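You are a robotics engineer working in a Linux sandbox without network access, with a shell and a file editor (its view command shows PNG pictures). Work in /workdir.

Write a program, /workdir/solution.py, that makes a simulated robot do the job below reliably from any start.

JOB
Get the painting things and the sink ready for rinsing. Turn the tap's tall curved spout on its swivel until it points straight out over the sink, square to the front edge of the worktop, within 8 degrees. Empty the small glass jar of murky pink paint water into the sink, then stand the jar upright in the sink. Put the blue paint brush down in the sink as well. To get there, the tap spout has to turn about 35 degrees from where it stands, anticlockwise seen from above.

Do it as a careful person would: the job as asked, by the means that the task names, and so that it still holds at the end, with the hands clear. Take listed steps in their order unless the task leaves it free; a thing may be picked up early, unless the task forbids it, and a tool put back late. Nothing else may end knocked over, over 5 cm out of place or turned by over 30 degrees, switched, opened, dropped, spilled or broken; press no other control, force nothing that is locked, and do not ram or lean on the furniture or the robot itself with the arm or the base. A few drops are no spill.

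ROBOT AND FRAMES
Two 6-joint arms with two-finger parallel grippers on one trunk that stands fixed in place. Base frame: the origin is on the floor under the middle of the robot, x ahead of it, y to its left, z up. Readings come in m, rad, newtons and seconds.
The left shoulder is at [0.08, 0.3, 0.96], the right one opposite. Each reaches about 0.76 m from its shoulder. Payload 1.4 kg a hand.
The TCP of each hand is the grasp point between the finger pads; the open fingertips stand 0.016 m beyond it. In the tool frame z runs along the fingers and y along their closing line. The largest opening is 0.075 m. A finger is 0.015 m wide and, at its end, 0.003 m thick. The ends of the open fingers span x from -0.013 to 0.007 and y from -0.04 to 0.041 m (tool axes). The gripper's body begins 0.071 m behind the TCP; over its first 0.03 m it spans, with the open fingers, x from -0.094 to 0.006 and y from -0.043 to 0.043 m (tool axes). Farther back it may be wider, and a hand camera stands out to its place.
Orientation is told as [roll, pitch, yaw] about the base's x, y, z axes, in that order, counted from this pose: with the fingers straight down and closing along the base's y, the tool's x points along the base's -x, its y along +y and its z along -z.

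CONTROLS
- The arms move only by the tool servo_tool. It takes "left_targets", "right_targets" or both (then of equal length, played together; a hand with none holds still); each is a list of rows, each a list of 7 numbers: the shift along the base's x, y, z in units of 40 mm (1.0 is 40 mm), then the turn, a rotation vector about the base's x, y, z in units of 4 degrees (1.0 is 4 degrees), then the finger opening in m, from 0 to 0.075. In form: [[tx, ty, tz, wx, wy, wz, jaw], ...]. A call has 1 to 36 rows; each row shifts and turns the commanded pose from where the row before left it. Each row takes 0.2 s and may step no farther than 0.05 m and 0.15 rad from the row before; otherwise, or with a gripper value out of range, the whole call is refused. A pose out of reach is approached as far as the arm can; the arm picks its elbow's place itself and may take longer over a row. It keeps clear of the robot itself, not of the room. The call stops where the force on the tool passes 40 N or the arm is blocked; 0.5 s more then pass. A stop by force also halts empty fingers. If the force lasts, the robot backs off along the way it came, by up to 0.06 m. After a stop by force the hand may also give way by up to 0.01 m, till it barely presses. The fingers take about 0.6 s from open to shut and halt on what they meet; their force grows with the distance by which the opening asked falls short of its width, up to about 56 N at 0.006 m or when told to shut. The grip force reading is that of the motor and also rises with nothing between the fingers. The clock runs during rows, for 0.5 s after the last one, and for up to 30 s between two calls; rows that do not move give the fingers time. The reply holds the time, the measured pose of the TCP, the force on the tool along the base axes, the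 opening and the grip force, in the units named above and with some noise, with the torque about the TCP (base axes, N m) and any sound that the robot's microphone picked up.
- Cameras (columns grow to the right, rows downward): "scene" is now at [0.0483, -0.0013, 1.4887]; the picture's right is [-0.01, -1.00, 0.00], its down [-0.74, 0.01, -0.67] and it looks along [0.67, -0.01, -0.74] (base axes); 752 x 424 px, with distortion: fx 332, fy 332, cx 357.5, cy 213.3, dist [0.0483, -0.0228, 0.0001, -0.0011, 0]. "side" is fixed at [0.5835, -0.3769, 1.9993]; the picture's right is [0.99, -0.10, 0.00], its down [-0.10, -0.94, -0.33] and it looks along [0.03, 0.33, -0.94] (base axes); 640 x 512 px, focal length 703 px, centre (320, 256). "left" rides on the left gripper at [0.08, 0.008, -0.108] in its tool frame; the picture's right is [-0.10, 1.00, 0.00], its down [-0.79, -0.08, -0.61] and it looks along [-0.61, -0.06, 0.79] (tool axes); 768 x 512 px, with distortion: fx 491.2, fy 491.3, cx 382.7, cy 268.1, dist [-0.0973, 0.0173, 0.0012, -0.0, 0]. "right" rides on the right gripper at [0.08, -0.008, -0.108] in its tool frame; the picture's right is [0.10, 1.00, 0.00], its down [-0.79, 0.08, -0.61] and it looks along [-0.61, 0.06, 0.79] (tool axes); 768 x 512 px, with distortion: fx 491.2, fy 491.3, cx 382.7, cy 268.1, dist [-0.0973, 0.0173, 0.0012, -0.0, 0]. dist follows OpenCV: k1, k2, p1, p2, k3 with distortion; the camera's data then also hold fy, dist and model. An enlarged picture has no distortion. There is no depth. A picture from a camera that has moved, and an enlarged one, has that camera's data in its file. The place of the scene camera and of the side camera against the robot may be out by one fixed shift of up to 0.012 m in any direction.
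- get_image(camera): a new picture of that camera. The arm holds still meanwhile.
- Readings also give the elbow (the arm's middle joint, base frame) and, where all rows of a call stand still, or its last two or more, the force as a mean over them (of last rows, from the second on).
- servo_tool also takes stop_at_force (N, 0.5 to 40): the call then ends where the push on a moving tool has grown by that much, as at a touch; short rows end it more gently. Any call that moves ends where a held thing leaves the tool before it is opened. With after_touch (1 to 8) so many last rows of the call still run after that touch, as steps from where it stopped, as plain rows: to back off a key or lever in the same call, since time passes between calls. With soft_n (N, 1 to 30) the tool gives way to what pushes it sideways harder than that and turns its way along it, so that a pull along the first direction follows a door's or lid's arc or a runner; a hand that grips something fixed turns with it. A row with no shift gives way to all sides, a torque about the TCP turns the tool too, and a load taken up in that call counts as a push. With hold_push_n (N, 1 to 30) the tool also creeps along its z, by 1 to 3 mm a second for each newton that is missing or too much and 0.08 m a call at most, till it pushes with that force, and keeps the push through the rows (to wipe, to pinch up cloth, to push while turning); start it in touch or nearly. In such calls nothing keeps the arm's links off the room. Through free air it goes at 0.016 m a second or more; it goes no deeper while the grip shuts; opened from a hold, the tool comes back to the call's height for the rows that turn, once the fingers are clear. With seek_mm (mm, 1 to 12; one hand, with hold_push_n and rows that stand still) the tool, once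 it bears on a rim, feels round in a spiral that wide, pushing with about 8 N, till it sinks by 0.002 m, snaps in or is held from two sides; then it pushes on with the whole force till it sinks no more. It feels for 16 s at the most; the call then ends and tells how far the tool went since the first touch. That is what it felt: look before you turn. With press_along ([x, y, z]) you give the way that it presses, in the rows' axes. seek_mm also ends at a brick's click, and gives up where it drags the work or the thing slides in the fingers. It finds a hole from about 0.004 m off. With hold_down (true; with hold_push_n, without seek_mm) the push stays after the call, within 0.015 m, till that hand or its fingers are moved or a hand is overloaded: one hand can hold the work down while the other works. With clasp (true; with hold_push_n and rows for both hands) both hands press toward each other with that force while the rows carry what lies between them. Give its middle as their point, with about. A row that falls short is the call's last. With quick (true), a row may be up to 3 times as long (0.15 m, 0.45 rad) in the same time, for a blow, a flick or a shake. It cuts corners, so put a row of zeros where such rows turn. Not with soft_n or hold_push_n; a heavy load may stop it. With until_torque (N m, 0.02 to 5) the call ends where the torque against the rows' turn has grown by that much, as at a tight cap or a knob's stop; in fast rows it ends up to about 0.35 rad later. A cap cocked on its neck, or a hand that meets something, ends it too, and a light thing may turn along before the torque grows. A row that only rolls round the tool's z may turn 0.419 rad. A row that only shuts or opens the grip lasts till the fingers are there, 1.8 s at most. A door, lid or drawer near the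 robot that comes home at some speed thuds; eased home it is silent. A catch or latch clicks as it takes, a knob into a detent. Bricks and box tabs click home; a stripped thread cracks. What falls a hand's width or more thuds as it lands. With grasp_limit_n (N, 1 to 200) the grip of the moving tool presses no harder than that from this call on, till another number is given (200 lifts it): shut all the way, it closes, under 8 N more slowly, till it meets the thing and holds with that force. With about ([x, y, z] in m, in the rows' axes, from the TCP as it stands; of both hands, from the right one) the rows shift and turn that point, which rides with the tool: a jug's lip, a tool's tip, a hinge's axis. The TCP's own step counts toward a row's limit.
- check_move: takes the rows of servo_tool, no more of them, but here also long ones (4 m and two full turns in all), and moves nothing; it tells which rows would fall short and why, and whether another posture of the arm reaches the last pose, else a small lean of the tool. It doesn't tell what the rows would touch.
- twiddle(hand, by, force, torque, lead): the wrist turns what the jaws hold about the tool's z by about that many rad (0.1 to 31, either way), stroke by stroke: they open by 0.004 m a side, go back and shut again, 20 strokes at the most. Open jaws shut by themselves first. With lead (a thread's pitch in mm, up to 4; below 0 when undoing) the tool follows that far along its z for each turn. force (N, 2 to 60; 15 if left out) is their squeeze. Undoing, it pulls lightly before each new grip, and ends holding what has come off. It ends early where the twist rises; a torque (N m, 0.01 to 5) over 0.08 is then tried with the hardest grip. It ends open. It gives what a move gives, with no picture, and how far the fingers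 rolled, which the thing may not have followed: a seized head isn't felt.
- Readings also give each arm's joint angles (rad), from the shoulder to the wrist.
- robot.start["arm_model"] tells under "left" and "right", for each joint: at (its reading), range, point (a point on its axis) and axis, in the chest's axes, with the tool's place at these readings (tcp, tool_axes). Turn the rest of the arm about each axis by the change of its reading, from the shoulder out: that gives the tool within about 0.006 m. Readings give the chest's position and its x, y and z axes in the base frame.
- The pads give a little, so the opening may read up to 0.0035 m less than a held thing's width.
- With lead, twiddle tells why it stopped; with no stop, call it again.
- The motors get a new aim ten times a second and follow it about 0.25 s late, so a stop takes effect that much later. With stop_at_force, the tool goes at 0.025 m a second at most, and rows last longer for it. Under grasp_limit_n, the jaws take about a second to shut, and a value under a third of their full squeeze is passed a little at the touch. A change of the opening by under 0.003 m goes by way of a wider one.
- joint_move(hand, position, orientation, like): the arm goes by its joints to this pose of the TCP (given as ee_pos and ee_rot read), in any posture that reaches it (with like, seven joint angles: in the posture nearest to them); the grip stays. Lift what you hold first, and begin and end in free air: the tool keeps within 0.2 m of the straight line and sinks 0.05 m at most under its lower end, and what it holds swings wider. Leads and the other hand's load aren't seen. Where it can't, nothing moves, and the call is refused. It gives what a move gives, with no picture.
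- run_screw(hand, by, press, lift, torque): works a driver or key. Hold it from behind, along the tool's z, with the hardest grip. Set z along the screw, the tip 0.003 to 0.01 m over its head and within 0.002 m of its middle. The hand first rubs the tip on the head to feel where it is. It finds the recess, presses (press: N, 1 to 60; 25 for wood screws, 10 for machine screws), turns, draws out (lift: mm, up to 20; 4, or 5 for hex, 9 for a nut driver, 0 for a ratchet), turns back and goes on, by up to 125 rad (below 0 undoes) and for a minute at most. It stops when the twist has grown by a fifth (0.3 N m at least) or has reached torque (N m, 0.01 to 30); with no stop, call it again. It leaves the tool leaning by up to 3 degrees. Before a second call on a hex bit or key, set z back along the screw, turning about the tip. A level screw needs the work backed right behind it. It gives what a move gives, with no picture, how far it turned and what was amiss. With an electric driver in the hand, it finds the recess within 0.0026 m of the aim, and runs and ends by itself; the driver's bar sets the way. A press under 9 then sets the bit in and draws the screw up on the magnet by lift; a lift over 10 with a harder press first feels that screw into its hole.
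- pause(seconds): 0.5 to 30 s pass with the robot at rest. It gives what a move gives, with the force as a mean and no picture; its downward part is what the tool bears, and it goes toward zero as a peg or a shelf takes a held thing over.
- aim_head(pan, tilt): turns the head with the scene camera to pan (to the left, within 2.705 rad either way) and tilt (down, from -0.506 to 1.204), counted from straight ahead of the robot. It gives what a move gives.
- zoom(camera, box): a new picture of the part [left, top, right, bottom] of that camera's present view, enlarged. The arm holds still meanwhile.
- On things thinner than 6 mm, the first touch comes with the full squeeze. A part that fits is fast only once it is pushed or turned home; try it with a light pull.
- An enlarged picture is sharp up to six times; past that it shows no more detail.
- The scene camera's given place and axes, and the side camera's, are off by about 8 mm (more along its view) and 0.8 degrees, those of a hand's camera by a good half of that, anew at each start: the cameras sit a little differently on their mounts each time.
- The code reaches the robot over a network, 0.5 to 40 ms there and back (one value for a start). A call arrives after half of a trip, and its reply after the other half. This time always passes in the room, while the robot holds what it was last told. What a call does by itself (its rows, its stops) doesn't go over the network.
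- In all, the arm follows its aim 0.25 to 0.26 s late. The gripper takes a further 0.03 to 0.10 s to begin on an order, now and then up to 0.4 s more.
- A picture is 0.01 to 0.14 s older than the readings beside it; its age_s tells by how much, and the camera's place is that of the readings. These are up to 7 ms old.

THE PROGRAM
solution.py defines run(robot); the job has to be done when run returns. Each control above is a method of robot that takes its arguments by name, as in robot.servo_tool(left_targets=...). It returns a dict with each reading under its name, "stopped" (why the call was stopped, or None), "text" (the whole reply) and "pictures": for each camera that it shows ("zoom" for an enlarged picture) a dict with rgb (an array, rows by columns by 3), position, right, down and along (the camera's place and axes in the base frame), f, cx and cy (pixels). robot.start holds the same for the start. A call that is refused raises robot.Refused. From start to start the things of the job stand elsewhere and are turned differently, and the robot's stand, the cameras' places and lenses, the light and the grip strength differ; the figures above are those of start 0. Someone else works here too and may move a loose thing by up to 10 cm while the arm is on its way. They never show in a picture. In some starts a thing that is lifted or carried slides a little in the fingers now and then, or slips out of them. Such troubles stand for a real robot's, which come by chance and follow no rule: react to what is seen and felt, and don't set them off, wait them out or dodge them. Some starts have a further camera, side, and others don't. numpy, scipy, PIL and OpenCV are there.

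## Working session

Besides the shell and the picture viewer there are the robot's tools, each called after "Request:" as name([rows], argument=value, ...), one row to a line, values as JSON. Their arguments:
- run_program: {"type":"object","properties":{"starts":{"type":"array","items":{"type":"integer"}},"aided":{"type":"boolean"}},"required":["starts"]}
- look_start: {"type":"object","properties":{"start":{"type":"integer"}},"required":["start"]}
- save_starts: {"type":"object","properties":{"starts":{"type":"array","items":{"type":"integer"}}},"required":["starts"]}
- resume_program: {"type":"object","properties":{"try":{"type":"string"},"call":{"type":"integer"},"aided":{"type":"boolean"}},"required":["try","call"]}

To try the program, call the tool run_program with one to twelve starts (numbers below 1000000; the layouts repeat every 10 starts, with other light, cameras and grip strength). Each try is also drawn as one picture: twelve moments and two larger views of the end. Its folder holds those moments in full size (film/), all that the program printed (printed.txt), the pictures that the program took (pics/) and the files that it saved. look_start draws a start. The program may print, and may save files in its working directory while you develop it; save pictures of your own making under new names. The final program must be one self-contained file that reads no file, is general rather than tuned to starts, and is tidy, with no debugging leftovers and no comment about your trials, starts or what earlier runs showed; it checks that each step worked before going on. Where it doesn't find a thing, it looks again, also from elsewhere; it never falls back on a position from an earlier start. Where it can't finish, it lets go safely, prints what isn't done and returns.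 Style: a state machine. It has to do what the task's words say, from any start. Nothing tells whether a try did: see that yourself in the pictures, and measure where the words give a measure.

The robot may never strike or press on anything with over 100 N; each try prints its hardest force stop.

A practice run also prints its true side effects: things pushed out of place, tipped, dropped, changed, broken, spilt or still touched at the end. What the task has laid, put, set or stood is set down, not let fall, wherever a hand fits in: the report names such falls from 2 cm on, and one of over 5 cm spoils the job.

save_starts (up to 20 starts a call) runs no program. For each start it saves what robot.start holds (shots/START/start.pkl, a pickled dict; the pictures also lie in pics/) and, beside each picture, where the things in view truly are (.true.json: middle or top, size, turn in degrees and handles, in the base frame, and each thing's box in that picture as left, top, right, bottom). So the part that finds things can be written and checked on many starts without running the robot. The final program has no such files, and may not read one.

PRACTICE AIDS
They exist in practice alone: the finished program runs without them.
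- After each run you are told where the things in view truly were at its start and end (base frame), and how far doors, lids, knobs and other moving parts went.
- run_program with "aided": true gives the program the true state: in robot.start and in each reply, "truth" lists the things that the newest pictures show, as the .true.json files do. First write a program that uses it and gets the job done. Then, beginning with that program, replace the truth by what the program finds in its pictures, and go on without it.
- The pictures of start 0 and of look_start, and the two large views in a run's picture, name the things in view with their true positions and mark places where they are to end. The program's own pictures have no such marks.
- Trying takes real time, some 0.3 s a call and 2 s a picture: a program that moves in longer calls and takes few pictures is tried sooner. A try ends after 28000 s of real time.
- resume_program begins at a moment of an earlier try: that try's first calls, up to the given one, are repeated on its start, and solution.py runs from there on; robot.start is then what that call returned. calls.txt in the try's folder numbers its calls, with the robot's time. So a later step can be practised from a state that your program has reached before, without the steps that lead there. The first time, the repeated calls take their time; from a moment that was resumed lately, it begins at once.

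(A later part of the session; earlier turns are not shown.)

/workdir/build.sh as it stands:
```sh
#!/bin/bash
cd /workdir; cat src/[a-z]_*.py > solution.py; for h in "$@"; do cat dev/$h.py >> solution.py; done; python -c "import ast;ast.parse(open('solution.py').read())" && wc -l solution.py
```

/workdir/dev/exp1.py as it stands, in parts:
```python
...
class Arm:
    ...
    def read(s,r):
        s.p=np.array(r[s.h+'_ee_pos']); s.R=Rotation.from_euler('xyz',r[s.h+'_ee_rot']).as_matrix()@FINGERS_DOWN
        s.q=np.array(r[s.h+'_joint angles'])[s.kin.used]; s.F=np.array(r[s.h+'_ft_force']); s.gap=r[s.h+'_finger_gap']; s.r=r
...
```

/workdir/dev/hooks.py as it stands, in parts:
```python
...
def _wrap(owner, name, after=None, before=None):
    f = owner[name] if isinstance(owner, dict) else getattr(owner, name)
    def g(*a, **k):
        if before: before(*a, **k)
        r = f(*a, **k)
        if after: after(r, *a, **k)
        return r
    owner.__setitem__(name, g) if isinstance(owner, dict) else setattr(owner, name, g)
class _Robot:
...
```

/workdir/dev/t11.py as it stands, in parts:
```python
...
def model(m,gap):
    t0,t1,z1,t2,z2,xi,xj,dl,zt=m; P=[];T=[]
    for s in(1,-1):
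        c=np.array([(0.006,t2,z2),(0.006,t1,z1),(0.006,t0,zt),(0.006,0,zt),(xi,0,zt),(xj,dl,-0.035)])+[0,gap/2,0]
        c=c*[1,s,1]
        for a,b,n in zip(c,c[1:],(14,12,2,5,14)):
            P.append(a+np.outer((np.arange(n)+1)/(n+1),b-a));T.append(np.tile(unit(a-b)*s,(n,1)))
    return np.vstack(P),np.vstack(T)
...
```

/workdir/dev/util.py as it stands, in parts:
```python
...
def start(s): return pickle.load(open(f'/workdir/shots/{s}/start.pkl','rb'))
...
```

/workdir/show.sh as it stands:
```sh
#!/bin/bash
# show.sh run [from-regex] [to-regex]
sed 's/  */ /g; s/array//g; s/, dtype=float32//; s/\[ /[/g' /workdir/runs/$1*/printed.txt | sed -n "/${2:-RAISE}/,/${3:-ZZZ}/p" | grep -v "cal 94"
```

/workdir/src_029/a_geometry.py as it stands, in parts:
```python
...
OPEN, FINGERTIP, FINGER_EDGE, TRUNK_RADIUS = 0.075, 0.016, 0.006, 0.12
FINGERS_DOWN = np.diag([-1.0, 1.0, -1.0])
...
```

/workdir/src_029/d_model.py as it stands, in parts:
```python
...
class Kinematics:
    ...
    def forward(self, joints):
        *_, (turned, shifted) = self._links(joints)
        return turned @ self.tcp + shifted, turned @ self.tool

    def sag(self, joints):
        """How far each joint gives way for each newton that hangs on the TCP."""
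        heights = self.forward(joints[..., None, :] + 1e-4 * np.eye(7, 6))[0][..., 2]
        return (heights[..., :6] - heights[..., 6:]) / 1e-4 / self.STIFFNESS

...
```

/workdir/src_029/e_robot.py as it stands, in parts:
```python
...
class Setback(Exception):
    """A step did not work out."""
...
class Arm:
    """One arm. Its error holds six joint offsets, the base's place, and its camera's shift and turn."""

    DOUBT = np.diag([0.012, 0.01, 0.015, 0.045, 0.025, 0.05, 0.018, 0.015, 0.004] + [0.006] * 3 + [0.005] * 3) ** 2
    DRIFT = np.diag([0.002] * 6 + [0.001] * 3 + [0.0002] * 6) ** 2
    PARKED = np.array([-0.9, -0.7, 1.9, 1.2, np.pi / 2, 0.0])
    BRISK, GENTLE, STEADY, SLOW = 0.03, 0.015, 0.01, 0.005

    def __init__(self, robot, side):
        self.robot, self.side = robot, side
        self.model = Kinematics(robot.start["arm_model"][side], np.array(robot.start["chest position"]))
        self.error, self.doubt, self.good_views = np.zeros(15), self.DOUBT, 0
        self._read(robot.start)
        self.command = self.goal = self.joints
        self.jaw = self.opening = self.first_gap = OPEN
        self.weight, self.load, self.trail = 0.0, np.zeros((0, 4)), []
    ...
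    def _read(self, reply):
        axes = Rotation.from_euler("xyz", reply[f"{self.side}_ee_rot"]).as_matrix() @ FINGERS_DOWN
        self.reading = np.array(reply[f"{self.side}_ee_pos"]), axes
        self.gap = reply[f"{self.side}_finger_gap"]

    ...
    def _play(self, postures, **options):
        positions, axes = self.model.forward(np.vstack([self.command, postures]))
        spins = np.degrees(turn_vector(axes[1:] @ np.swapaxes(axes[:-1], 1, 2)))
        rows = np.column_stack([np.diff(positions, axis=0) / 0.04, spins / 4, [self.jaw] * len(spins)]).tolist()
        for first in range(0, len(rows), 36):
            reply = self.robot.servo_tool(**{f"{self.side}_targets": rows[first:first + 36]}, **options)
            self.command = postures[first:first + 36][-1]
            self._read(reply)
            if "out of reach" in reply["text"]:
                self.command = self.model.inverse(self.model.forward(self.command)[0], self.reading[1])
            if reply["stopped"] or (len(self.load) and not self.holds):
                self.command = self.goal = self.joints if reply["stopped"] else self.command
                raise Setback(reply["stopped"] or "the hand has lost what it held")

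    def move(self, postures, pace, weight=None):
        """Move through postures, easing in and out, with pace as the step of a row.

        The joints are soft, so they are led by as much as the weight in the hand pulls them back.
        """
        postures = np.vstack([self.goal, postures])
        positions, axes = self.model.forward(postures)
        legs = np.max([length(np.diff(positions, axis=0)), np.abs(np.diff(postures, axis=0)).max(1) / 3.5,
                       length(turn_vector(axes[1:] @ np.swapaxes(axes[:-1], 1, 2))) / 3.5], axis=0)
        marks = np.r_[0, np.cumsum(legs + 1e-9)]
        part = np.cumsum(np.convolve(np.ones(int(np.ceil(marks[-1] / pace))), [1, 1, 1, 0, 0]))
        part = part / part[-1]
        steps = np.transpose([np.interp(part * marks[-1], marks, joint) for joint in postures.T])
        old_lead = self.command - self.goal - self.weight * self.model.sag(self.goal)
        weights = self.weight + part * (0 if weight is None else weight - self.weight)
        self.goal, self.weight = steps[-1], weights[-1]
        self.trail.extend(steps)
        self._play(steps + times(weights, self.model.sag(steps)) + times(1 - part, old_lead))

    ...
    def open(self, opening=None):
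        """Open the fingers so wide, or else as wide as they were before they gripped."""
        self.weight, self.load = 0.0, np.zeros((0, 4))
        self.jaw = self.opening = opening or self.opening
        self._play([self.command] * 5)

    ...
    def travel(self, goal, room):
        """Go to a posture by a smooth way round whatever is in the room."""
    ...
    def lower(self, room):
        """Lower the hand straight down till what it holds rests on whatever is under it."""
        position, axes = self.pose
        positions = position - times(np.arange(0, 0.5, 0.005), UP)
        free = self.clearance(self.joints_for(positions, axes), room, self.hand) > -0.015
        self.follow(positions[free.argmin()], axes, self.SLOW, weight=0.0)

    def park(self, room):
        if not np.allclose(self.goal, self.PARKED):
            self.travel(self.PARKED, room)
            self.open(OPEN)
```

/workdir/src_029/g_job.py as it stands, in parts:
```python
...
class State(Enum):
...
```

Request:
resume_program(try="030_start20170", call=71, aided=true)

```text
start 20170: the program ran to its end; ended at 198 s after 12 calls; force stops 0; side effects: rinse jar is still touched; picture: runs/034_start20170/film.png
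truly, at the start (base frame, m): tap spout middle [0.848, -0.155, 1.182], turned to -35.0 degrees (shut 0.0, open 60.0); rinse jar middle [0.409, -0.11, 0.958], turned 170.0 degrees; sink bowl middle [0.679, -0.2, 0.752], turned -90.0 degrees; sink bowl inside top [0.677, -0.2, 0.74], turned -90.0 degrees; blue wash brush middle [0.404, 0.121, 0.914], turned -69.0 degrees; mug middle [0.6, 0.391, 0.957], turned -60.0 degrees; cupboard door middle [0.411, 0.528, 0.515], turned to 0.0 degrees (shut 0.0, open 94.0)
truly, at the end (base frame, m): tap spout middle [0.834, -0.199, 1.182], turned to -0.5 degrees (shut 0.0, open 60.0); rinse jar middle [0.511, -0.16, 1.059], turned 112.0 degrees; sink bowl middle [0.679, -0.2, 0.752], turned -90.0 degrees; sink bowl inside top [0.677, -0.2, 0.74], turned -90.0 degrees; blue wash brush middle [0.404, 0.121, 0.914], turned -69.0 degrees; tap lever middle [0.912, -0.26, 0.982], turned to 0.0 degrees (shut 0.0, open 40.0); plug middle [0.906, -0.01, 0.926], turned -90.0 degrees
truly, parts that move: tap spout turns from 0 (shut) to 60 (open) degrees: -35 at the start, -35 to -0.5 on the way, -0.5 at the end; cupboard door turns from 0 (shut) to 94 (open) degrees: 0 at the start, 0 to 0 on the way, 0 at the end; tap lever turns from 0 (shut) to 40 (open) degrees: 0 at the start, 0 to 0 on the way, 0 at the end
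.0115
JM None t: 188.9 | left_ee_pos: [0.1764, 0.4473, 1.0999] | left_ee_rot: [-0.004, -0.744, 0.904] | left_ft_force: [
t188.9 J [ 433  559  752 1136 2022  951] lag [  0 -53  21 -60  19  -6] F [11.  6.  6.] M [0.08 0.06 0.04]  
      off [ 2.36 -2.73 27.76] 28 rad 0.092 gap 0.0115
zero rows
t190.0 J [ 433  552  766 1126 2024  951] lag [  0 -46   7 -49  18  -6] F [9. 6. 4.] M [ 0.11 -0.01  0.05]  
      off [ 2.26 -2.63 27.66] 28 rad 0.087 gap 0.0115
stop by a low force limit
t190.9 J [ 431  556  775 1145 2011  952] lag [  1 -49  -1 -69  30  -7] F [ 1. -0. -2.] M [ 0.11 -0.16  0.04] stopped in row 1 (right hand): the force on the tool changed 
      off [ 6.46 -2.23 35.36] 36 rad 0.121 gap 0.0115
stopped in row 1 (right hand): the force on the tool changed by as much as was asked; the commanded pose now lies on the row's line, as far along as the tool got
JM None t: 191.6 | left_ee_pos: [0.1764, 0.4475, 1.0998] | left_ee_rot: [-0.002, -0.744, 0.902] | left_ft_force: [
t191.6 J [ 430  556  771 1139 2008  954] lag [  1 -21 -11 -37  13   3] F [5. 3. 1.] M [ 0.02 -0.05 -0.02]  
      off [ 5.1   0.61 20.01] 21 rad 0.072 gap 0.0115
zero rows
t192.7 J [ 429  555  773 1137 2006  953] lag [  2 -19 -13 -34  16   3] F [-4. -2. -7.] M [ 0.07 -0.12 -0.01]  
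      off [ 5.    0.61 19.91] 21 rad 0.071 gap 0.0115
back
t194.7 J [ 431  540  784 1113 2020  950] lag [  1 -34  -9 -36  21  -5] F [10.  5.  2.] M [0.14 0.02 0.02]  
      off [ 2.66 -1.93 26.46] 27 rad 0.081 gap 0.0115
zero rows
t195.8 J [ 432  539  785 1111 2020  950] lag [  0 -33 -11 -34  22  -5] F [-1. -0. -6.] M [ 0.19 -0.1   0.02]  
      off [ 2.76 -2.53 26.26] 27 rad 0.08 gap 0.0115
JM None t: 196.5 | left_ee_pos: [0.1764, 0.4475, 1.0998] | left_ee_rot: [-0.002, -0.744, 0.902] | left_ft_force: [
t196.5 J [ 438  529  792 1156 2038  977] lag [  4 -43   1 -30  23  -1] F [8. 2. 0.] M [ 0.14 -0.14  0.06]  
      off [-0.63 -1.92 25.14] 25 rad 0.074 gap 0.0115
JM None t: 197.3 | left_ee_pos: [0.1765, 0.4474, 1.0998] | left_ee_rot: [-0.002, -0.744, 0.902] | left_ft_force: [
t197.3 J [ 436  528  761 1132 2033  959] lag [ -3 -21  12 -55   8 -14] F [-1.  1. -2.] M [ 0.12 -0.03 -0.06]  
      off [ 6.36 -0.93 14.16] 16 rad 0.06 gap 0.0115
JM None t: 198.0 | left_ee_pos: [0.1764, 0.4474, 1.0998] | left_ee_rot: [-0.002, -0.744, 0.902] | left_ft_force: [
t198.0 J [ 439  515  814 1153 2040  973] lag [  3 -29 -19 -27  21   2] F [ -6.  -5. -10.] M [ 0.13 -0.21  0.  ]  
      off [ 2.57 -0.82 25.44] 26 rad 0.079 gap 0.0115
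```

```bash
cd /workdir && cat runs/034_start20170/printed.txt | cut -c1-200
```

```text
zero rows
t186.6 J [ 432  518  789 1110 2016  940] lag [  0 -12 -15 -33  26   5] F [-6. -3. -7.] M [ 0.13 -0.15  0.04]  
      off [ 6.26 -1.73 17.36] 19 rad 0.069 gap 0.0116
untracked shift
t187.8 J [ 429  706  356 1354 2011  952] lag [   3 -200  418 -277   31   -7] F [-5. -3. -5.] M [ 0.19 -0.37  0.05]  
      off [ 1.36 -3.43 -4.24] 6 rad 0.065 gap 0.0115
JM None t: 188.9 | left_ee_pos: [0.1764, 0.4473, 1.0999] | left_ee_rot: [-0.004, -0.744, 0.904] | left_ft_force: [
t188.9 J [ 433  559  752 1136 2022  951] lag [  0 -53  21 -60  19  -6] F [11.  6.  6.] M [0.08 0.06 0.04]  
      off [ 2.36 -2.73 27.76] 28 rad 0.092 gap 0.0115
zero rows
t190.0 J [ 433  552  766 1126 2024  951] lag [  0 -46   7 -49  18  -6] F [9. 6. 4.] M [ 0.11 -0.01  0.05]  
      off [ 2.26 -2.63 27.66] 28 rad 0.087 gap 0.0115
stop by a low force limit
t190.9 J [ 431  556  775 1145 2011  952] lag [  1 -49  -1 -69  30  -7] F [ 1. -0. -2.] M [ 0.11 -0.16  0.04] stopped in row 1 (right hand): the force on the tool changed 
      off [ 6.46 -2.23 35.36] 36 rad 0.121 gap 0.0115
stopped in row 1 (right hand): the force on the tool changed by as much as was asked; the commanded pose now lies on the row's line, as far along as the tool got
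JM None t: 191.6 | left_ee_pos: [0.1764, 0.4475, 1.0998] | left_ee_rot: [-0.002, -0.744, 0.902] | left_ft_force: [
t191.6 J [ 430  556  771 1139 2008  954] lag [  1 -21 -11 -37  13   3] F [5. 3. 1.] M [ 0.02 -0.05 -0.02]  
      off [ 5.1   0.61 20.01] 21 rad 0.072 gap 0.0115
zero rows
t192.7 J [ 429  555  773 1137 2006  953] lag [  2 -19 -13 -34  16   3] F [-4. -2. -7.] M [ 0.07 -0.12 -0.01]  
      off [ 5.    0.61 19.91] 21 rad 0.071 gap 0.0115
back
t194.7 J [ 431  540  784 1113 2020  950] lag [  1 -34  -9 -36  21  -5] F [10.  5.  2.] M [0.14 0.02 0.02]  
      off [ 2.66 -1.93 26.46] 27 rad 0.081 gap 0.0115
zero rows
t195.8 J [ 432  539  785 1111 2020  950] lag [  0 -33 -11 -34  22  -5] F [-1. -0. -6.] M [ 0.19 -0.1   0.02]  
      off [ 2.76 -2.53 26.26] 27 rad 0.08 gap 0.0115
JM None t: 196.5 | left_ee_pos: [0.1764, 0.4475, 1.0998] | left_ee_rot: [-0.002, -0.744, 0.902] | left_ft_force: [
t196.5 J [ 438  529  792 1156 2038  977] lag [  4 -43   1 -30  23  -1] F [8. 2. 0.] M [ 0.14 -0.14  0.06]  
      off [-0.63 -1.92 25.14] 25 rad 0.074 gap 0.0115
JM None t: 197.3 | left_ee_pos: [0.1765, 0.4474, 1.0998] | left_ee_rot: [-0.002, -0.744, 0.902] | left_ft_force: [
t197.3 J [ 436  528  761 1132 2033  959] lag [ -3 -21  12 -55   8 -14] F [-1.  1. -2.] M [ 0.12 -0.03 -0.06]  
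      off [ 6.36 -0.93 14.16] 16 rad 0.06 gap 0.0115
JM None t: 198.0 | left_ee_pos: [0.1764, 0.4474, 1.0998] | left_ee_rot: [-0.002, -0.744, 0.902] | left_ft_force: [
t198.0 J [ 439  515  814 1153 2040  973] lag [  3 -29 -19 -27  21   2] F [ -6.  -5. -10.] M [ 0.13 -0.21  0.  ]  
      off [ 2.57 -0.82 25.44] 26 rad 0.079 gap 0.0115
```

```bash
cd /workdir && ls runs/029_start20170 runs/029_start31281; sed -n '60,170p' runs/029_start20170/calls.txt | cut -c1-200
```

```text
runs/029_start20170:
calls.txt
film
film.png
pics
printed.txt
solution.py

runs/029_start31281:
calls.txt
film
film.png
pics
printed.txt
solution.py
60 162.1 s servo_tool
61 164.4 s servo_tool
62 165.9 s servo_tool
63 167.4 s servo_tool
64 169.0 s servo_tool
65 170.9 s servo_tool
66 173.6 s servo_tool
67 180.8 s servo_tool
68 182.3 s servo_tool
69 182.3 s get_image
70 182.3 s zoom
71 182.4 s zoom
72 191.0 s servo_tool
73 196.9 s servo_tool
74 197.0 s get_image
75 201.8 s servo_tool
76 205.5 s servo_tool
77 207.0 s servo_tool
78 208.5 s servo_tool
79 210.1 s servo_tool
80 211.6 s servo_tool
81 213.3 s servo_tool
82 213.3 s get_image
83 216.1 s servo_tool
84 223.2 s servo_tool
85 228.7 s servo_tool
86 236.9 s servo_tool
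87 244.7 s servo_tool
88 252.4 s servo_tool
89 258.5 s servo_tool
90 260.0 s servo_tool
91 262.3 s servo_tool
92 264.1 s servo_tool
93 265.6 s servo_tool
94 268.9 s servo_tool
95 274.8 s servo_tool
96 276.6 s servo_tool
97 276.6 s get_image
98 276.6 s zoom
99 276.7 s zoom
100 283.6 s servo_tool
101 289.4 s servo_tool
102 289.4 s get_image
103 294.1 s servo_tool
104 297.8 s servo_tool
105 299.3 s servo_tool
106 300.8 s servo_tool
107 302.3 s servo_tool
108 303.9 s servo_tool
109 305.6 s servo_tool
110 305.6 s get_image
111 308.3 s servo_tool
112 309.9 s servo_tool
113 311.4 s servo_tool
114 312.9 s servo_tool
115 320.6 s servo_tool
116 321.5 s servo_tool
117 326.9 s servo_tool
118 334.6 s servo_tool
119 338.1 s servo_tool
120 341.1 s pause
121 347.6 s servo_tool
122 347.6 s get_image
123 352.3 s servo_tool
124 357.0 s servo_tool
125 358.5 s servo_tool
126 360.1 s servo_tool
127 361.6 s servo_tool
128 363.1 s servo_tool
129 364.6 s servo_tool
130 367.9 s servo_tool
131 369.7 s servo_tool
132 373.8 s servo_tool
133 380.6 s servo_tool
134 382.3 s servo_tool
135 382.3 s get_image
136 382.3 s zoom
137 382.4 s zoom
138 385.3 s servo_tool
139 392.8 s servo_tool
140 395.6 s servo_tool
141 395.6 s get_image
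142 398.1 s servo_tool
143 399.6 s servo_tool
144 401.1 s servo_tool
145 402.7 s servo_tool
146 404.2 s servo_tool
147 404.2 s get_image
148 405.9 s servo_tool
149 407.6 s servo_tool
150 410.4 s servo_tool
151 418.1 s servo_tool
152 420.0 s servo_tool
153 420.0 s get_image
154 420.1 s zoom
155 420.2 s zoom
156 423.0 s servo_tool
157 427.9 s servo_tool
158 429.5 s servo_tool
159 430.4 s servo_tool
160 431.1 s servo_tool
161 436.9 s servo_tool
162 438.6 s servo_tool
163 438.6 s get_image
164 438.6 s zoom
165 438.7 s zoom
166 441.7 s servo_tool
167 446.1 s servo_tool
168 447.6 s servo_tool
169 448.5 s servo_tool
170 454.0 s servo_tool
```

```bash
cd /workdir && sed -n '80,140p' runs/029_start31281/calls.txt | cut -c1-200; ls runs/029_start31281/pics | grep png | tail -32 | tr '\n' ' '
```

```text
80 224.6 s servo_tool
81 231.0 s servo_tool
82 232.7 s servo_tool
83 232.7 s get_image
84 232.8 s zoom
85 232.9 s zoom
86 235.7 s servo_tool
87 241.9 s servo_tool
88 244.4 s servo_tool
89 244.4 s get_image
90 246.8 s servo_tool
91 248.3 s servo_tool
92 249.8 s servo_tool
93 251.3 s servo_tool
94 252.9 s servo_tool
95 252.9 s get_image
96 253.8 s servo_tool
97 255.3 s servo_tool
98 258.4 s servo_tool
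99 264.6 s servo_tool
100 266.5 s servo_tool
101 266.5 s get_image
102 266.5 s zoom
103 266.6 s zoom
104 269.5 s servo_tool
105 275.6 s servo_tool
106 278.3 s servo_tool
107 278.4 s get_image
108 280.7 s servo_tool
109 282.2 s servo_tool
110 283.8 s servo_tool
111 285.3 s servo_tool
112 286.8 s servo_tool
113 286.8 s get_image
114 288.6 s servo_tool
115 291.9 s servo_tool
116 297.5 s servo_tool
117 301.9 s servo_tool
118 303.4 s servo_tool
119 304.9 s servo_tool
120 306.7 s servo_tool
121 308.4 s servo_tool
122 312.1 s servo_tool
123 318.9 s servo_tool
124 320.8 s servo_tool
125 320.9 s get_image
126 320.9 s zoom
127 321.0 s zoom
128 321.3 s zoom
025_left.png 028_left.png 032_scene.png 033_zoom.png 034_zoom.png 037_right.png 040_right.png 043_right.png 046_right.png 050_scene.png 051_zoom.png 052_zoom.png 070_scene.png 071_zoom.png 072_zoom.png 076_right.png 086_right.png 098_right.png 109_scene.png 110_zoom.png 111_zoom.png 115_right.png 122_right.png 129_scene.png 130_zoom.png 131_zoom.png 135_right.png 142_right.png 156_scene.png 157_zoom.png 158_zoom.png 159_zoom.png 
```

```bash
cd /workdir && cat > dev/exp_d.py <<'EOF'

def run(robot):
    def show(tag, r):
        print(tag, r["t"], r["right_ee_pos"], r["right_ee_rot"], "F", r["right_ft_force"], "M", r["right_moment"], "gap", r["right_finger_gap"], r["right_joint angles"], str(r["stopped"])[:60])
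    show("start", robot.start)
    show("pause", robot.pause(seconds=0.5))
    show("zero", robot.servo_tool(right_targets=[[0] * 6 + [0.03]] * 3))
    show("grip", robot.servo_tool(right_targets=[[0] * 6 + [0.0]] * 5, grasp_limit_n=200))
    for k in range(5):
        show("up", robot.servo_tool(right_targets=[[0, 0, 0.05, 0, 0, 0, 0.0]] * 2))
EOF
bash build.sh exp_d; grep -n "BRUSH_GAP =\|BRUSH_GAP," src/*.py | head -3
```

```text
1479 solution.py
src/a_geometry.py:50:BRUSH_GAP = 0.028               # the fingers go round the brush with this opening, and at one of these leans
```

Request:
resume_program(try="029_start31281", call=94, aided=true)

```text
start 31281: the program ran to its end; ended at 262 s after 8 calls; force stops 0; side effects: brush wash is still touched; picture: runs/035_start31281/film.png
truly, at the start (base frame, m): tap spout middle [0.798, -0.255, 1.182], turned to -35.0 degrees (shut 0.0, open 60.0); rinse jar middle [0.352, -0.273, 0.958], turned -169.0 degrees; sink bowl middle [0.629, -0.3, 0.752], turned -90.0 degrees; sink bowl inside top [0.627, -0.3, 0.74], turned -90.0 degrees; blue wash brush middle [0.451, -0.015, 0.914], turned -3.0 degrees; mug middle [0.55, 0.288, 0.957], turned -60.0 degrees; tap lever middle [0.862, -0.36, 0.982], turned to 0.0 degrees (shut 0.0, open 40.0); plug middle [0.856, -0.11, 0.926], turned -90.0 degrees; water jug middle [0.65, 0.438, 1.015], turned -90.0 degrees
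truly, at the end (base frame, m): tap spout middle [0.784, -0.298, 1.182], turned to -1.4 degrees (shut 0.0, open 60.0); rinse jar middle [0.616, -0.419, 0.788], turned 150.0 degrees; sink bowl middle [0.629, -0.3, 0.752], turned -90.0 degrees; sink bowl inside top [0.627, -0.3, 0.74], turned -90.0 degrees; blue wash brush middle [0.448, -0.012, 0.918], turned -3.0 degrees; mug middle [0.55, 0.288, 0.957], turned -60.0 degrees; plug middle [0.856, -0.11, 0.926], turned -90.0 degrees
truly, parts that move: tap spout turns from 0 (shut) to 60 (open) degrees: -35 at the start, -35.1 to -1.4 on the way, -1.4 at the end; tap lever turns from 0 (shut) to 40 (open) degrees: 0 at the start, 0 to 0 on the way, 0 at the end
start 252.9 [0.4449, -0.0093, 0.9319] [0.057, -0.613, -0.11] F [-4.6, -3.4, 5.0] M [-0.1, -0.06, -0.06] gap 0.0284 [0.724, 0.511, 0.0, 1.424, 0.723, 1.967, 0.717] None
pause 253.9 [0.4449, -0.0093, 0.9319] [0.057, -0.613, -0.11] F [-4.8, -3.8, 4.8] M [-0.06, 0.02, -0.06] gap 0.0287 [0.724, 0.511, 0.0, 1.424, 0.723, 1.967, 0.717] None
zero 255.0 [0.4455, -0.0083, 0.9323] [0.061, -0.607, -0.11] F [-1.6, 0.8, 6.9] M [-0.14, 0.07, -0.05] gap 0.0298 [0.723, 0.517, 0.0, 1.415, 0.728, 1.962, 0.717] None
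grip 256.9 [0.4462, -0.0062, 0.9296] [0.07, -0.606, -0.113] F [0.2, -0.2, 5.0] M [-0.17, 0.04, -0.01] gap 0.0068 [0.724, 0.522, 0.0, 1.415, 0.719, 1.955, 0.719] None
up 257.9 [0.4462, -0.0062, 0.9298] [0.07, -0.606, -0.113] F [-2.4, -1.4, 3.1] M [-0.1, -0.02, -0.04] gap 0.0068 [0.724, 0.522, 0.0, 1.415, 0.719, 1.955, 0.719] None
up 258.8 [0.4462, -0.0063, 0.9299] [0.07, -0.606, -0.113] F [-4.7, -3.3, 0.3] M [-0.07, -0.1, 0.04] gap 0.0068 [0.724, 0.522, 0.0, 1.415, 0.719, 1.955, 0.719] None
up 259.7 [0.4442, -0.0068, 0.93] [0.063, -0.597, -0.109] F [-5.7, -4.8, -1.0] M [-0.02, -0.11, 0.04] gap 0.0068 [0.724, 0.522, 0.0, 1.41, 0.733, 1.951, 0.719] None
up 260.6 [0.4429, -0.0078, 0.9314] [0.053, -0.585, -0.101] F [-4.3, -3.7, -1.3] M [-0.03, -0.09, 0.02] gap 0.0068 [0.723, 0.527, 0.0, 1.393, 0.761, 1.948, 0.719] None
up 261.6 [0.4425, -0.0077, 0.9346] [0.054, -0.583, -0.101] F [-1.4, -2.1, -0.9] M [-0.02, -0.08, 0.01] gap 0.0068 [0.723, 0.527, 0.0, 1.381, 0.775, 1.946, 0.719] None
```

```bash
cd /workdir && cat runs/035*/printed.txt | cut -c1-260; bash show.sh 030_start31281 PICK_BRUSH LAY_BRUSH | grep -v "TEXT" | cut -c1-200
```

```text
start 252.9 [0.4449, -0.0093, 0.9319] [0.057, -0.613, -0.11] F [-4.6, -3.4, 5.0] M [-0.1, -0.06, -0.06] gap 0.0284 [0.724, 0.511, 0.0, 1.424, 0.723, 1.967, 0.717] None
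pause 253.9 [0.4449, -0.0093, 0.9319] [0.057, -0.613, -0.11] F [-4.8, -3.8, 4.8] M [-0.06, 0.02, -0.06] gap 0.0287 [0.724, 0.511, 0.0, 1.424, 0.723, 1.967, 0.717] None
zero 255.0 [0.4455, -0.0083, 0.9323] [0.061, -0.607, -0.11] F [-1.6, 0.8, 6.9] M [-0.14, 0.07, -0.05] gap 0.0298 [0.723, 0.517, 0.0, 1.415, 0.728, 1.962, 0.717] None
grip 256.9 [0.4462, -0.0062, 0.9296] [0.07, -0.606, -0.113] F [0.2, -0.2, 5.0] M [-0.17, 0.04, -0.01] gap 0.0068 [0.724, 0.522, 0.0, 1.415, 0.719, 1.955, 0.719] None
up 257.9 [0.4462, -0.0062, 0.9298] [0.07, -0.606, -0.113] F [-2.4, -1.4, 3.1] M [-0.1, -0.02, -0.04] gap 0.0068 [0.724, 0.522, 0.0, 1.415, 0.719, 1.955, 0.719] None
up 258.8 [0.4462, -0.0063, 0.9299] [0.07, -0.606, -0.113] F [-4.7, -3.3, 0.3] M [-0.07, -0.1, 0.04] gap 0.0068 [0.724, 0.522, 0.0, 1.415, 0.719, 1.955, 0.719] None
up 259.7 [0.4442, -0.0068, 0.93] [0.063, -0.597, -0.109] F [-5.7, -4.8, -1.0] M [-0.02, -0.11, 0.04] gap 0.0068 [0.724, 0.522, 0.0, 1.41, 0.733, 1.951, 0.719] None
up 260.6 [0.4429, -0.0078, 0.9314] [0.053, -0.585, -0.101] F [-4.3, -3.7, -1.3] M [-0.03, -0.09, 0.02] gap 0.0068 [0.723, 0.527, 0.0, 1.393, 0.761, 1.948, 0.719] None
up 261.6 [0.4425, -0.0077, 0.9346] [0.054, -0.583, -0.101] F [-1.4, -2.1, -0.9] M [-0.02, -0.08, 0.01] gap 0.0068 [0.723, 0.527, 0.0, 1.381, 0.775, 1.946, 0.719] None
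== PICK_BRUSH
 choose take the brush right 2.98 -0.25 lean 24 bank 4
 #85 t230 r at [-455.9 -141.6 1097.3] miss [-0.1 -0.4 0.8] qlag [7 2 0 2 7 6] --++-+ F [0 0 0] gap 28.2 0.0 
 J [-907 -702 1899 1197 1562 -6] real [-908 -703 0 1901 1197 1562 -7] slack 335
 #86 t236 r at [-185.8 283.1 1009.7] miss [-2. -2.5 2.3] qlag [2 18 -20 5 4 2] ++--++ F [-5 -4 -2] gap 28.2 0.1 
 J [652 626 888 1232 1767 714] real [653 627 0 887 1234 1768 716] slack 298
 #87 t238 r at [-184.8 285.5 941.1] miss [-1.1 -0.1 -6.3] qlag [0 -13 0 -3 4 1] +-+-++ F [6 3 0] gap 28.2 0.1 
 J [655 606 1191 967 1766 716] real [656 607 0 1190 969 1768 717] slack 571
 #88 fitb [0.1 1. 0. ]
 #89 t241 r at [-184.8 285.9 933.8] miss [-1.2 -0.7 6.4] qlag [0 8 12 -19 2 2] +++-++ F [6 4 5] gap 28.3 0.3 
 J [656 588 1252 906 1769 716] real [658 590 0 1250 908 1770 719] slack 647
 #90 t242 r at [-184.7 285.9 933.4] miss [-1.1 -0.7 6. ] qlag [0 14 18 -30 1 3] +++-++ F [6 2 7] gap 28.3 0.8 
 J [657 588 1254 904 1773 717] real [658 588 0 1255 904 1773 719] slack 662
 #91 t244 r at [-184.7 285.8 933.3] miss [-1.1 -0.8 5.8] qlag [0 25 17 -33 0 4] +++-++ F [4 3 8] gap 28.3 0.7 
 J [657 583 1263 896 1773 718] real [658 583 0 1265 894 1773 719] slack 672
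 #92 t245 r at [-184.6 285.3 932.6] miss [-1. -1.3 5.1] qlag [-1 38 10 -26 -5 3] +++--+ F [0 1 9] gap 28.3 0.7 
 J [658 580 1271 889 1778 719] real [660 583 0 1269 890 1778 721] slack 672
 #93 t247 r at [-184.8 285.5 932.6] miss [-1.1 -1.1 5.1] qlag [-2 41 4 -26 -10 2] ++---+ F [-2 -3 5] gap 28.3 0.5 
 J [658 580 1271 889 1778 720] real [660 583 0 1269 890 1780 721] slack 672
 #94 fitb [-0.1 -1. -0. ]
 #95 t249 r at [-183. 287.2 931.4] miss [0.7 0.6 4. ] qlag [-3 37 4 -15 -9 4] ++---+ F [-3 -3 4] gap 6.9 57.3 
 J [659 584 1271 878 1777 718] real [660 585 0 1274 878 1778 719] slack 672
 #96 t252 r at [-185.3 284.6 968.7] miss [-1.6 -1. 1.3] qlag [-2 9 -10 2 -5 0] +--++- F [-4 -4 -2] gap 6.9 56.7 
 J [657 589 1113 1045 1776 717] real [658 590 0 1112 1045 1778 719] slack 488
== LAY_BRUSH
```

```bash
cd /workdir && sed -n '170,230p' runs/029_start20170/calls.txt | tr '\n' ';'; cat > dev/exp_e.py <<'EOF'

def run(robot):
    print(robot.start["stopped"])
    print("\n".join(l for l in robot.start["text"].split("\n") if not l.startswith(("chest", "head", "truth"))) [:1800])
EOF
bash build.sh exp_e
```

```text
170 454.0 s servo_tool;171 456.0 s servo_tool;172 456.0 s get_image;173 456.0 s zoom;174 456.1 s zoom;175 459.1 s servo_tool;176 464.6 s servo_tool;177 465.9 s servo_tool;178 465.9 s get_image;179 466.9 s servo_tool;180 468.4 s servo_tool;181 469.9 s servo_tool;182 471.4 s servo_tool;183 473.0 s servo_tool;184 473.0 s get_image;185 474.7 s servo_tool;186 476.4 s servo_tool;187 477.6 s servo_tool;188 478.9 s servo_tool;189 480.5 s servo_tool;190 483.4 s servo_tool;191 490.5 s servo_tool;192 492.4 s servo_tool;193 492.4 s get_image;194 492.5 s zoom;195 492.6 s zoom;196 495.6 s servo_tool;197 503.8 s servo_tool;198 506.5 s servo_tool;199 506.5 s get_image;200 509.1 s servo_tool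;201 510.6 s servo_tool;202 512.1 s servo_tool;203 513.6 s servo_tool;204 515.2 s servo_tool;205 515.2 s get_image;206 516.9 s servo_tool;207 520.2 s servo_tool;208 526.6 s servo_tool;209 531.0 s servo_tool;210 532.5 s servo_tool;211 534.0 s servo_tool;212 535.7 s servo_tool;213 537.4 s servo_tool;214 541.2 s servo_tool;215 548.3 s servo_tool;216 550.2 s servo_tool;217 550.2 s get_image;218 550.2 s zoom;219 550.4 s zoom;220 550.6 s zoom;1473 solution.py
```

Request:
resume_program(try="029_start20170", call=159, aided=true)

```text
start 20170: the program ran to its end; ended at 430 s after 0 calls; force stops 0; side effects: none; picture: runs/036_start20170/film.png
truly, at the start (base frame, m): tap spout middle [0.848, -0.155, 1.182], turned to -35.0 degrees (shut 0.0, open 60.0); rinse jar middle [0.409, -0.11, 0.958], turned 170.0 degrees; sink bowl middle [0.679, -0.2, 0.752], turned -90.0 degrees; sink bowl inside top [0.677, -0.2, 0.74], turned -90.0 degrees; blue wash brush middle [0.404, 0.121, 0.914], turned -69.0 degrees; mug middle [0.6, 0.391, 0.957], turned -60.0 degrees; cupboard door middle [0.411, 0.528, 0.515], turned to 0.0 degrees (shut 0.0, open 94.0)
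truly, at the end (base frame, m): tap spout middle [0.834, -0.203, 1.182], turned to 2.1 degrees (shut 0.0, open 60.0); rinse jar middle [0.573, -0.349, 0.788], turned 65.0 degrees; sink bowl middle [0.679, -0.2, 0.752], turned -90.0 degrees; sink bowl inside top [0.677, -0.2, 0.74], turned -90.0 degrees; blue wash brush middle [0.404, 0.121, 0.914], turned -69.0 degrees
truly, parts that move: tap spout turns from 0 (shut) to 60 (open) degrees: -35 at the start, -35 to 7.1 on the way, 2.1 at the end; cupboard door turns from 0 (shut) to 94 (open) degrees: 0 at the start, 0 to 0 on the way, 0 at the end; tap lever turns from 0 (shut) to 40 (open) degrees: 0 at the start, 0 to 0 on the way, 0 at the end; right sink cupboard door turns from 0 (shut) to 94 (open) degrees: 0 at the start, 0 to 0 on the way, 0 at the end
None
t: 430.4
left_ee_pos: [0.1768, 0.4469, 1.1006]
left_ee_rot: [-0.002, -0.745, 0.902]
left_ft_force: [-0.6, 0.5, -0.5]
left_moment: [-0.01, 0.02, 0.0]
left_finger_gap: 0.0751
left_gripper_force: 0.1
left_joint angles: [-0.901, -0.696, 0.0, 1.897, 1.196, 1.571, 0.002]
left_elbow: [-0.0339, 0.182, 1.1605]
right_ee_pos: [0.4817, -0.2113, 1.1666]
right_ee_rot: [-0.237, -0.715, 1.056]
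right_ft_force: [1.8, 0.8, -1.4]
right_moment: [0.06, -0.67, -0.07]
right_finger_gap: 0.028
right_gripper_force: 0.0
right_joint angles: [0.126, 0.415, 0.0, 0.632, 1.431, 1.192, -0.709]
right_elbow: [0.1871, -0.2807, 1.2039]
right hand out of reach, approached as far as the arm can: row 2 (row 2: joint 4 at its end (1 is at the shoulder); short by 0.011 m and 0.0 rad)
right joints allow a turn about the tool's z of: [0.0, -1.222]
stops so far: 1
```

```bash
cd /workdir && grep -l "out of reach" runs/*/printed.txt | tr '\n' ' '; grep -B2 -A2 -h "out of reach" runs/02*/printed.txt runs/01[5-9]*/printed.txt | sed 's/  */ /g' | cut -c1-330 | head -60
```

```text
runs/002_start0/printed.txt runs/003_start1/printed.txt runs/008_start7/printed.txt runs/009_start25/printed.txt runs/011_start21/printed.txt runs/015_start50/printed.txt runs/017_start69/printed.txt runs/019_start4/printed.txt runs/030_start20170/printed.txt runs/036_start20170/printed.txt  #121 t271 r at [ 9.9 81.1 763.7] miss [6.2 1.2 5.9] qlag [ 0 6 32 5 -13 4] ++++-+ F [4 1 2] gap 6.8 55.8 
 #122 t273 r at [ 9.6 81.5 763.7] miss [5.9 1.6 5.9] qlag [ 0 7 30 15 -12 4] ++++-+ F [4 2 3] gap 6.8 56.0 
 #123 t275 r at [ 13.6 79.9 767.3] miss [ 9.9 -0. 9.5] qlag [ 3 10 29 30 -17 6] ++++-+ F [1 0 0] gap 18.2 0.0 {'right hand out of reach, approached as far as the arm can': "row 1 (row 1: the arm can't take that pose from this posture; short by 0.0 m and 0.07 rad)"}
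 #124 t279 r at [ 2.6 79.3 803.3] miss [ -1.1 -0.6 -14.5] qlag [ -4 27 -134 146 -18 1] +--++- F [ 5 1 -2] gap 18.2 0.0 
== SURVEY
--
 #107 t283 r at [-12.8 80.1 764.7] miss [5.3 0.3 6.8] qlag [ 7 30 19 18 5 4] +++++- F [-5 -2 6] gap 6.7 56.1 
 #108 t285 r at [-12.8 80.4 764.7] miss [5.3 0.7 6.8] qlag [ 7 28 25 21 4 5] ++++++ F [ 1 -1 5] gap 6.7 56.3 
 #109 t286 r at [ -8.8 79.5 767.7] miss [ 9.3 -0.2 9.8] qlag [10 33 23 35 4 7] ++++++ F [ 0 0 -1] gap 17.8 0.0 {'right hand out of reach, approached as far as the arm can': "row 1 (row 1: the arm can't take that pose from this posture; short by 0.0 m and 0.07 rad)"}
 #110 t290 r at [-19.9 76.9 804.1] miss [ -1.8 -2.9 -13.8] qlag [ 4 50 -167 171 0 3] ---+-+ F [ 0 0 -2] gap 17.8 0.0 
== SURVEY
--
PICK_BRUSH: the fingers missed the brush
== RECOVER
 #144 t360 l at [-150.4 363.9 934.6] miss [7. 0.9 7.1] qlag [ 3 28 18 33 15 -4] -++++- F [0 1 1] gap 27.9 0.0 {'left hand out of reach, approached as far as the arm can': "row 1 (row 1: the arm can't take that pose from this posture; short by 0.0 m and 0.07 rad)"}
 #145 t363 l at [-171.5 407. 1012.3] miss [ 0.2 -1.7 -9.2] qlag [ -8 -15 -4 -2 -15 -11] ---+-- F [ 1 0 -1] gap 27.8 0.1 
== SURVEY
--
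PICK_BRUSH: the fingers missed the brush
== RECOVER
 #198 t456 l at [-123. 305.8 934.6] miss [ 5.4 -1.3 7.1] qlag [ 2 20 38 -13 20 -14] +++-+- F [-2 0 0] gap 27.9 0.1 {'left hand out of reach, approached as far as the arm can': "row 1 (row 1: the arm can't take that pose from this posture; short by 0.0 m and 0.052 rad)"}
 #199 t459 l at [-130.3 352.6 1023.2] miss [-0.9 -1.5 1.2] qlag [ -5 17 -23 17 -11 -6] -+-+-- F [-5 -3 -3] gap 27.9 0.1 
== SURVEY
```

```bash
cd /workdir && python - <<'EOF'
p = 'src/e_robot.py'
s = open(p).read()
old = s[s.index('            if "out of reach" in reply["text"]:'):s.index('    def move(self, postures')]
new = '''            if reply["stopped"] or "out of reach" in reply["text"]:
                self._cut_short(reply["stopped"] or "a pose is out of reach")
            if len(self.load) and not self.holds:
                self.goal = self.command
                raise Setback("the hand has lost what it held")

    def _cut_short(self, why):
        """Go on if the robot has merely taken the lag of its soft joints for a hindrance. Else stay here."""
        merely_lags = ("blocked" in why or "reach" in why) and all(abs(self.command - self.joints) < self.MOST_LAG)
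        if not (merely_lags and self._restate()):
            self.goal = self.joints
            self.command = self.goal + self.holds * self.weight * self.model.sag(self.goal)
            self._restate()
            raise Setback(why)

    def _restate(self):
        """Give the command outright, since rows are only steps from it and a stop changes it. True if that works."""
        position, axes = self.model.forward(self.command)
        angles = Rotation.from_matrix(axes @ FINGERS_DOWN.T).as_euler("xyz")
        try:
            reply = self.robot.joint_move(hand=self.side, position=position.tolist(), orientation=angles.tolist(),
                                          like=np.insert(self.command, 2, 0.0).tolist())
        except self.robot.Refused:
            return False
        self._read(reply)
        return not reply["stopped"]

'''
s = s.replace(old, new)
s = s.replace('''    BRISK, GENTLE, STEADY, SLOW = 0.03, 0.015, 0.01, 0.005
''', '''    MOST_LAG = np.array([0.08, 0.08, 0.08, 0.25, 0.25, 0.25])
    BRISK, GENTLE, STEADY, SLOW = 0.03, 0.015, 0.01, 0.005
''')
s = s.replace('''            self.travel(self.PARKED, room)
            self.open(OPEN)
''', '''            self.travel(self.PARKED, room)
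            self._restate()
            self.open(OPEN)
''')
open(p, 'w').write(s)
EOF
cat dev/exp_text.py; cat dev/exp_fault.py; cat dev/exp_doubt.py; awk 'length>120' src/*.py
```

```text
def _txt(r, a, reply):
    lines = [l for l in reply.get("text", "").splitlines() if not l.startswith(("t:", "left_", "right_", "chest", "head"))]
    if lines and hasattr(a, 'command'): print("   TEXT", " | ".join(lines)[:300])
    if hasattr(a, 'command'): print("   J", (a.joints * 1e3).astype(int), "real", (np.array(reply[a.side + "_joint angles"]) * 1e3).astype(int), "slack", int(a.model.slack(a.command) * 1e3))
_wrap(Arm, '_read', _txt)

# Test of the recovery: a shallow first grip, then made-up setbacks while carrying.
_todo = ['shallow', 'over', 'tipped', 'down', 'brush']
_grip = Arm.grip
def _g(arm, force=200):
    if force == 200 and _todo[:1] == ['shallow']:
        _todo.pop(0); goal = arm.goal; p, ax = arm.pose_at(goal, arm.error)
        arm.follow(p + 0.024 * unit(UP - ax[:, 1] * ax[2, 1]), ax, arm.SLOW); arm.settle(0.003)
        _grip(arm); arm.trail = [goal, arm.goal]; arm.load = np.ones((1, 4)); arm.gap = max(arm.gap, 0.0021)
        raise Setback('TEST shallow')
    _grip(arm, force)
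Arm.grip = _g
_empty = Job.empty_jar
def _e(self):
    if _todo[:1] == ['over']: raise Setback('TEST ' + _todo.pop(0))
    if _todo[:1] == ['tipped']:
        self.arm.follow(*self.pour[5:8]); raise Setback('TEST ' + _todo.pop(0))
    return _empty(self)
Job.empty_jar = _e
_set = Job._set_down
def _s(self, way, room, opening=None):
    if _todo[:1] == ['down'] or (opening and _todo):
        self.arm.travel(way.first_joints, room); raise Setback('TEST ' + _todo.pop(0))
    _set(self, way, room, opening)
Job._set_down = _s

# Test: a made-up "water left" after the first pour, and a first brush grip on nothing.
_hw = Job._holds_water
_once = {'water': True, 'brush': True}
def _h(self):
    r = _hw(self)
    return True if self.poured and _once.pop('water', False) else r
Job._holds_water = _h
_grip = Arm.grip
def _g(arm, force=200):
    if arm.opening == BRUSH_GAP and _once.pop('brush', False):
        p, ax = arm.pose_at(arm.goal, arm.error)
        arm.follow(p + 0.02 * UP, ax, arm.SLOW); _grip(arm); arm.gap = 0.006
    else:
        _grip(arm, force)
Arm.grip = _g
```

```bash
cd /workdir && cat > dev/exp_stops.py <<'EOF'

# Test of the stop handling: some calls get a very low force limit, so that the robot really stops them.
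_state = ['', 0]; _done = set(); _rng = np.random.default_rng()
_plan = {'TURN_SPOUT': _rng.integers(1, 9), 'PICK_JAR': _rng.integers(2, 11), 'EMPTY_JAR': _rng.integers(1, 4), 'STAND_JAR': _rng.integers(1, 3),
         'PICK_BRUSH': _rng.integers(2, 10), 'LAY_BRUSH': _rng.integers(1, 3)}
print('  plan', _plan)
for _s in State:
    if _s is not State.DONE: _wrap(Job, _s.name.lower(), before=lambda j, n=_s.name: _state.__setitem__(slice(None), [n, 0]))
def _servo(s, **k):
    _N[0] += 1; _state[1] += 1
    if _state[0] not in _done and _state[1] >= _plan.get(_state[0], 1e9):
        k['stop_at_force'] = 2.0
    r = s.r.servo_tool(**k)
    if r['stopped']: _done.add(_state[0])
    return r
_Robot.servo_tool = _servo
def _jm(s, **k):
    _N[0] += 1
    try: r = s.r.joint_move(**k)
    except s.Refused as e:
        print('JM refused', e); raise
    print('   JM')
    return r
_Robot.joint_move = _jm
EOF
bash build.sh hooks exp_stops
```

```text
1569 solution.py
```

Request:
run_program(starts=[20170,1,4,9], aided=true)

```text
start 20170: the program ran to its end; ended at 591 s after 225 calls; force stops 0; side effects: none; picture: runs/037_start20170/film.png
truly, at the start (base frame, m): tap spout middle [0.848, -0.155, 1.182], turned to -35.0 degrees (shut 0.0, open 60.0); rinse jar middle [0.409, -0.11, 0.958], turned 170.0 degrees; sink bowl middle [0.679, -0.2, 0.752], turned -90.0 degrees; sink bowl inside top [0.677, -0.2, 0.74], turned -90.0 degrees; blue wash brush middle [0.404, 0.121, 0.914], turned -69.0 degrees; mug middle [0.6, 0.391, 0.957], turned -60.0 degrees; cupboard door middle [0.411, 0.528, 0.515], turned to 0.0 degrees (shut 0.0, open 94.0)
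truly, at the end (base frame, m): tap spout middle [0.834, -0.199, 1.182], turned to -0.8 degrees (shut 0.0, open 60.0); rinse jar middle [0.613, -0.338, 0.788], turned 99.0 degrees; sink bowl middle [0.679, -0.2, 0.752], turned -90.0 degrees; sink bowl inside top [0.677, -0.2, 0.74], turned -90.0 degrees; blue wash brush middle [0.695, -0.119, 0.744], turned -120.0 degrees
truly, parts that move: tap spout turns from 0 (shut) to 60 (open) degrees: -35 at the start, -35 to -0.8 on the way, -0.8 at the end; cupboard door turns from 0 (shut) to 94 (open) degrees: 0 at the start, 0 to 0 on the way, 0 at the end; tap lever turns from 0 (shut) to 40 (open) degrees: 0 at the start, 0 to 0 on the way, 0 at the end; right sink cupboard door turns from 0 (shut) to 94 (open) degrees: 0 at the start, 0 to 0 on the way, 0 at the end; left sink cupboard door turns from 0 (shut) to 94 (open) degrees: 0 at the start, 0 to 0 on the way, 0 at the end

start 1: the program ran to its end; ended at 667 s after 252 calls; force stops 0; side effects: none; picture: runs/037_start1/film.png
truly, at the start (base frame, m): tap spout middle [0.798, -0.255, 1.182], turned to -35.0 degrees (shut 0.0, open 60.0); rinse jar middle [0.352, -0.273, 0.958], turned -169.0 degrees; sink bowl middle [0.629, -0.3, 0.752], turned -90.0 degrees; sink bowl inside top [0.627, -0.3, 0.74], turned -90.0 degrees; blue wash brush middle [0.451, -0.015, 0.914], turned -3.0 degrees; mug middle [0.55, 0.288, 0.957], turned -60.0 degrees; tap lever middle [0.862, -0.36, 0.982], turned to 0.0 degrees (shut 0.0, open 40.0); plug middle [0.856, -0.11, 0.926], turned -90.0 degrees; water jug middle [0.65, 0.438, 1.015], turned -90.0 degrees
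truly, at the end (base frame, m): tap spout middle [0.784, -0.298, 1.182], turned to -1.5 degrees (shut 0.0, open 60.0); rinse jar middle [0.66, -0.433, 0.788], turned 144.0 degrees; sink bowl middle [0.629, -0.3, 0.752], turned -90.0 degrees; sink bowl inside top [0.627, -0.3, 0.74], turned -90.0 degrees; blue wash brush middle [0.617, -0.215, 0.744], turned 75.0 degrees; mug middle [0.55, 0.288, 0.957], turned -60.0 degrees
truly, parts that move: tap spout turns from 0 (shut) to 60 (open) degrees: -35 at the start, -35.2 to -1.5 on the way, -1.5 at the end; tap lever turns from 0 (shut) to 40 (open) degrees: 0 at the start, 0 to 0 on the way, 0 at the end; left sink cupboard door turns from 0 (shut) to 94 (open) degrees: 0 at the start, 0 to 0 on the way, 0 at the end

start 4: the program ran to its end; ended at 699 s after 263 calls; force stops 0; side effects: none; picture: runs/037_start4/film.png
truly, at the start (base frame, m): tap spout middle [0.848, 0.045, 1.182], turned to -35.0 degrees (shut 0.0, open 60.0); rinse jar middle [0.401, 0.133, 0.958], turned 176.0 degrees; sink bowl middle [0.679, 0.0, 0.752], turned -90.0 degrees; sink bowl inside top [0.677, 0.0, 0.74], turned -90.0 degrees; blue wash brush middle [0.526, 0.372, 0.914], turned 18.0 degrees
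truly, at the end (base frame, m): tap spout middle [0.834, 0.002, 1.182], turned to -1.4 degrees (shut 0.0, open 60.0); rinse jar middle [0.588, 0.032, 0.788], turned 149.0 degrees; sink bowl middle [0.679, 0.0, 0.752], turned -90.0 degrees; sink bowl inside top [0.677, 0.0, 0.74], turned -90.0 degrees; blue wash brush middle [0.714, 0.083, 0.744], turned -30.0 degrees
truly, parts that move: tap spout turns from 0 (shut) to 60 (open) degrees: -35 at the start, -35 to -1.4 on the way, -1.4 at the end; tap lever turns from 0 (shut) to 40 (open) degrees: 0 at the start, 0 to 0 on the way, 0 at the end; left sink cupboard door turns from 0 (shut) to 94 (open) degrees: 0 at the start, 0 to 0 on the way, 0 at the end

start 9: the program ran to its end; ended at 658 s after 251 calls; force stops 0; side effects: none; picture: runs/037_start9/film.png
truly, at the start (base frame, m): tap spout middle [0.798, -0.205, 1.182], turned to -35.0 degrees (shut 0.0, open 60.0); rinse jar middle [0.355, -0.263, 0.958], turned -91.0 degrees; sink bowl middle [0.629, -0.25, 0.752], turned -90.0 degrees; sink bowl inside top [0.627, -0.25, 0.74], turned -90.0 degrees; blue wash brush middle [0.38, -0.117, 0.914], turned -90.0 degrees; mug middle [0.55, 0.262, 0.957], turned -60.0 degrees; tap lever middle [0.862, -0.31, 0.982], turned to 0.0 degrees (shut 0.0, open 40.0); water jug middle [0.65, 0.413, 1.015], turned -90.0 degrees; plug middle [0.856, -0.06, 0.926], turned -90.0 degrees
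truly, at the end (base frame, m): tap spout middle [0.784, -0.249, 1.182], turned to -0.7 degrees (shut 0.0, open 60.0); rinse jar middle [0.677, -0.388, 0.788], turned -110.0 degrees; sink bowl middle [0.629, -0.25, 0.752], turned -90.0 degrees; sink bowl inside top [0.627, -0.25, 0.74], turned -90.0 degrees; blue wash brush middle [0.618, -0.194, 0.744], turned -105.0 degrees; mug middle [0.55, 0.262, 0.957], turned -60.0 degrees
truly, parts that move: tap spout turns from 0 (shut) to 60 (open) degrees: -35 at the start, -35 to -0.7 on the way, -0.7 at the end; tap lever turns from 0 (shut) to 40 (open) degrees: 0 at the start, 0 to 0 on the way, 0 at the end; left sink cupboard door turns from 0 (shut) to 94 (open) degrees: 0 at the start, 0 to 0 on the way, 0 at the end
```

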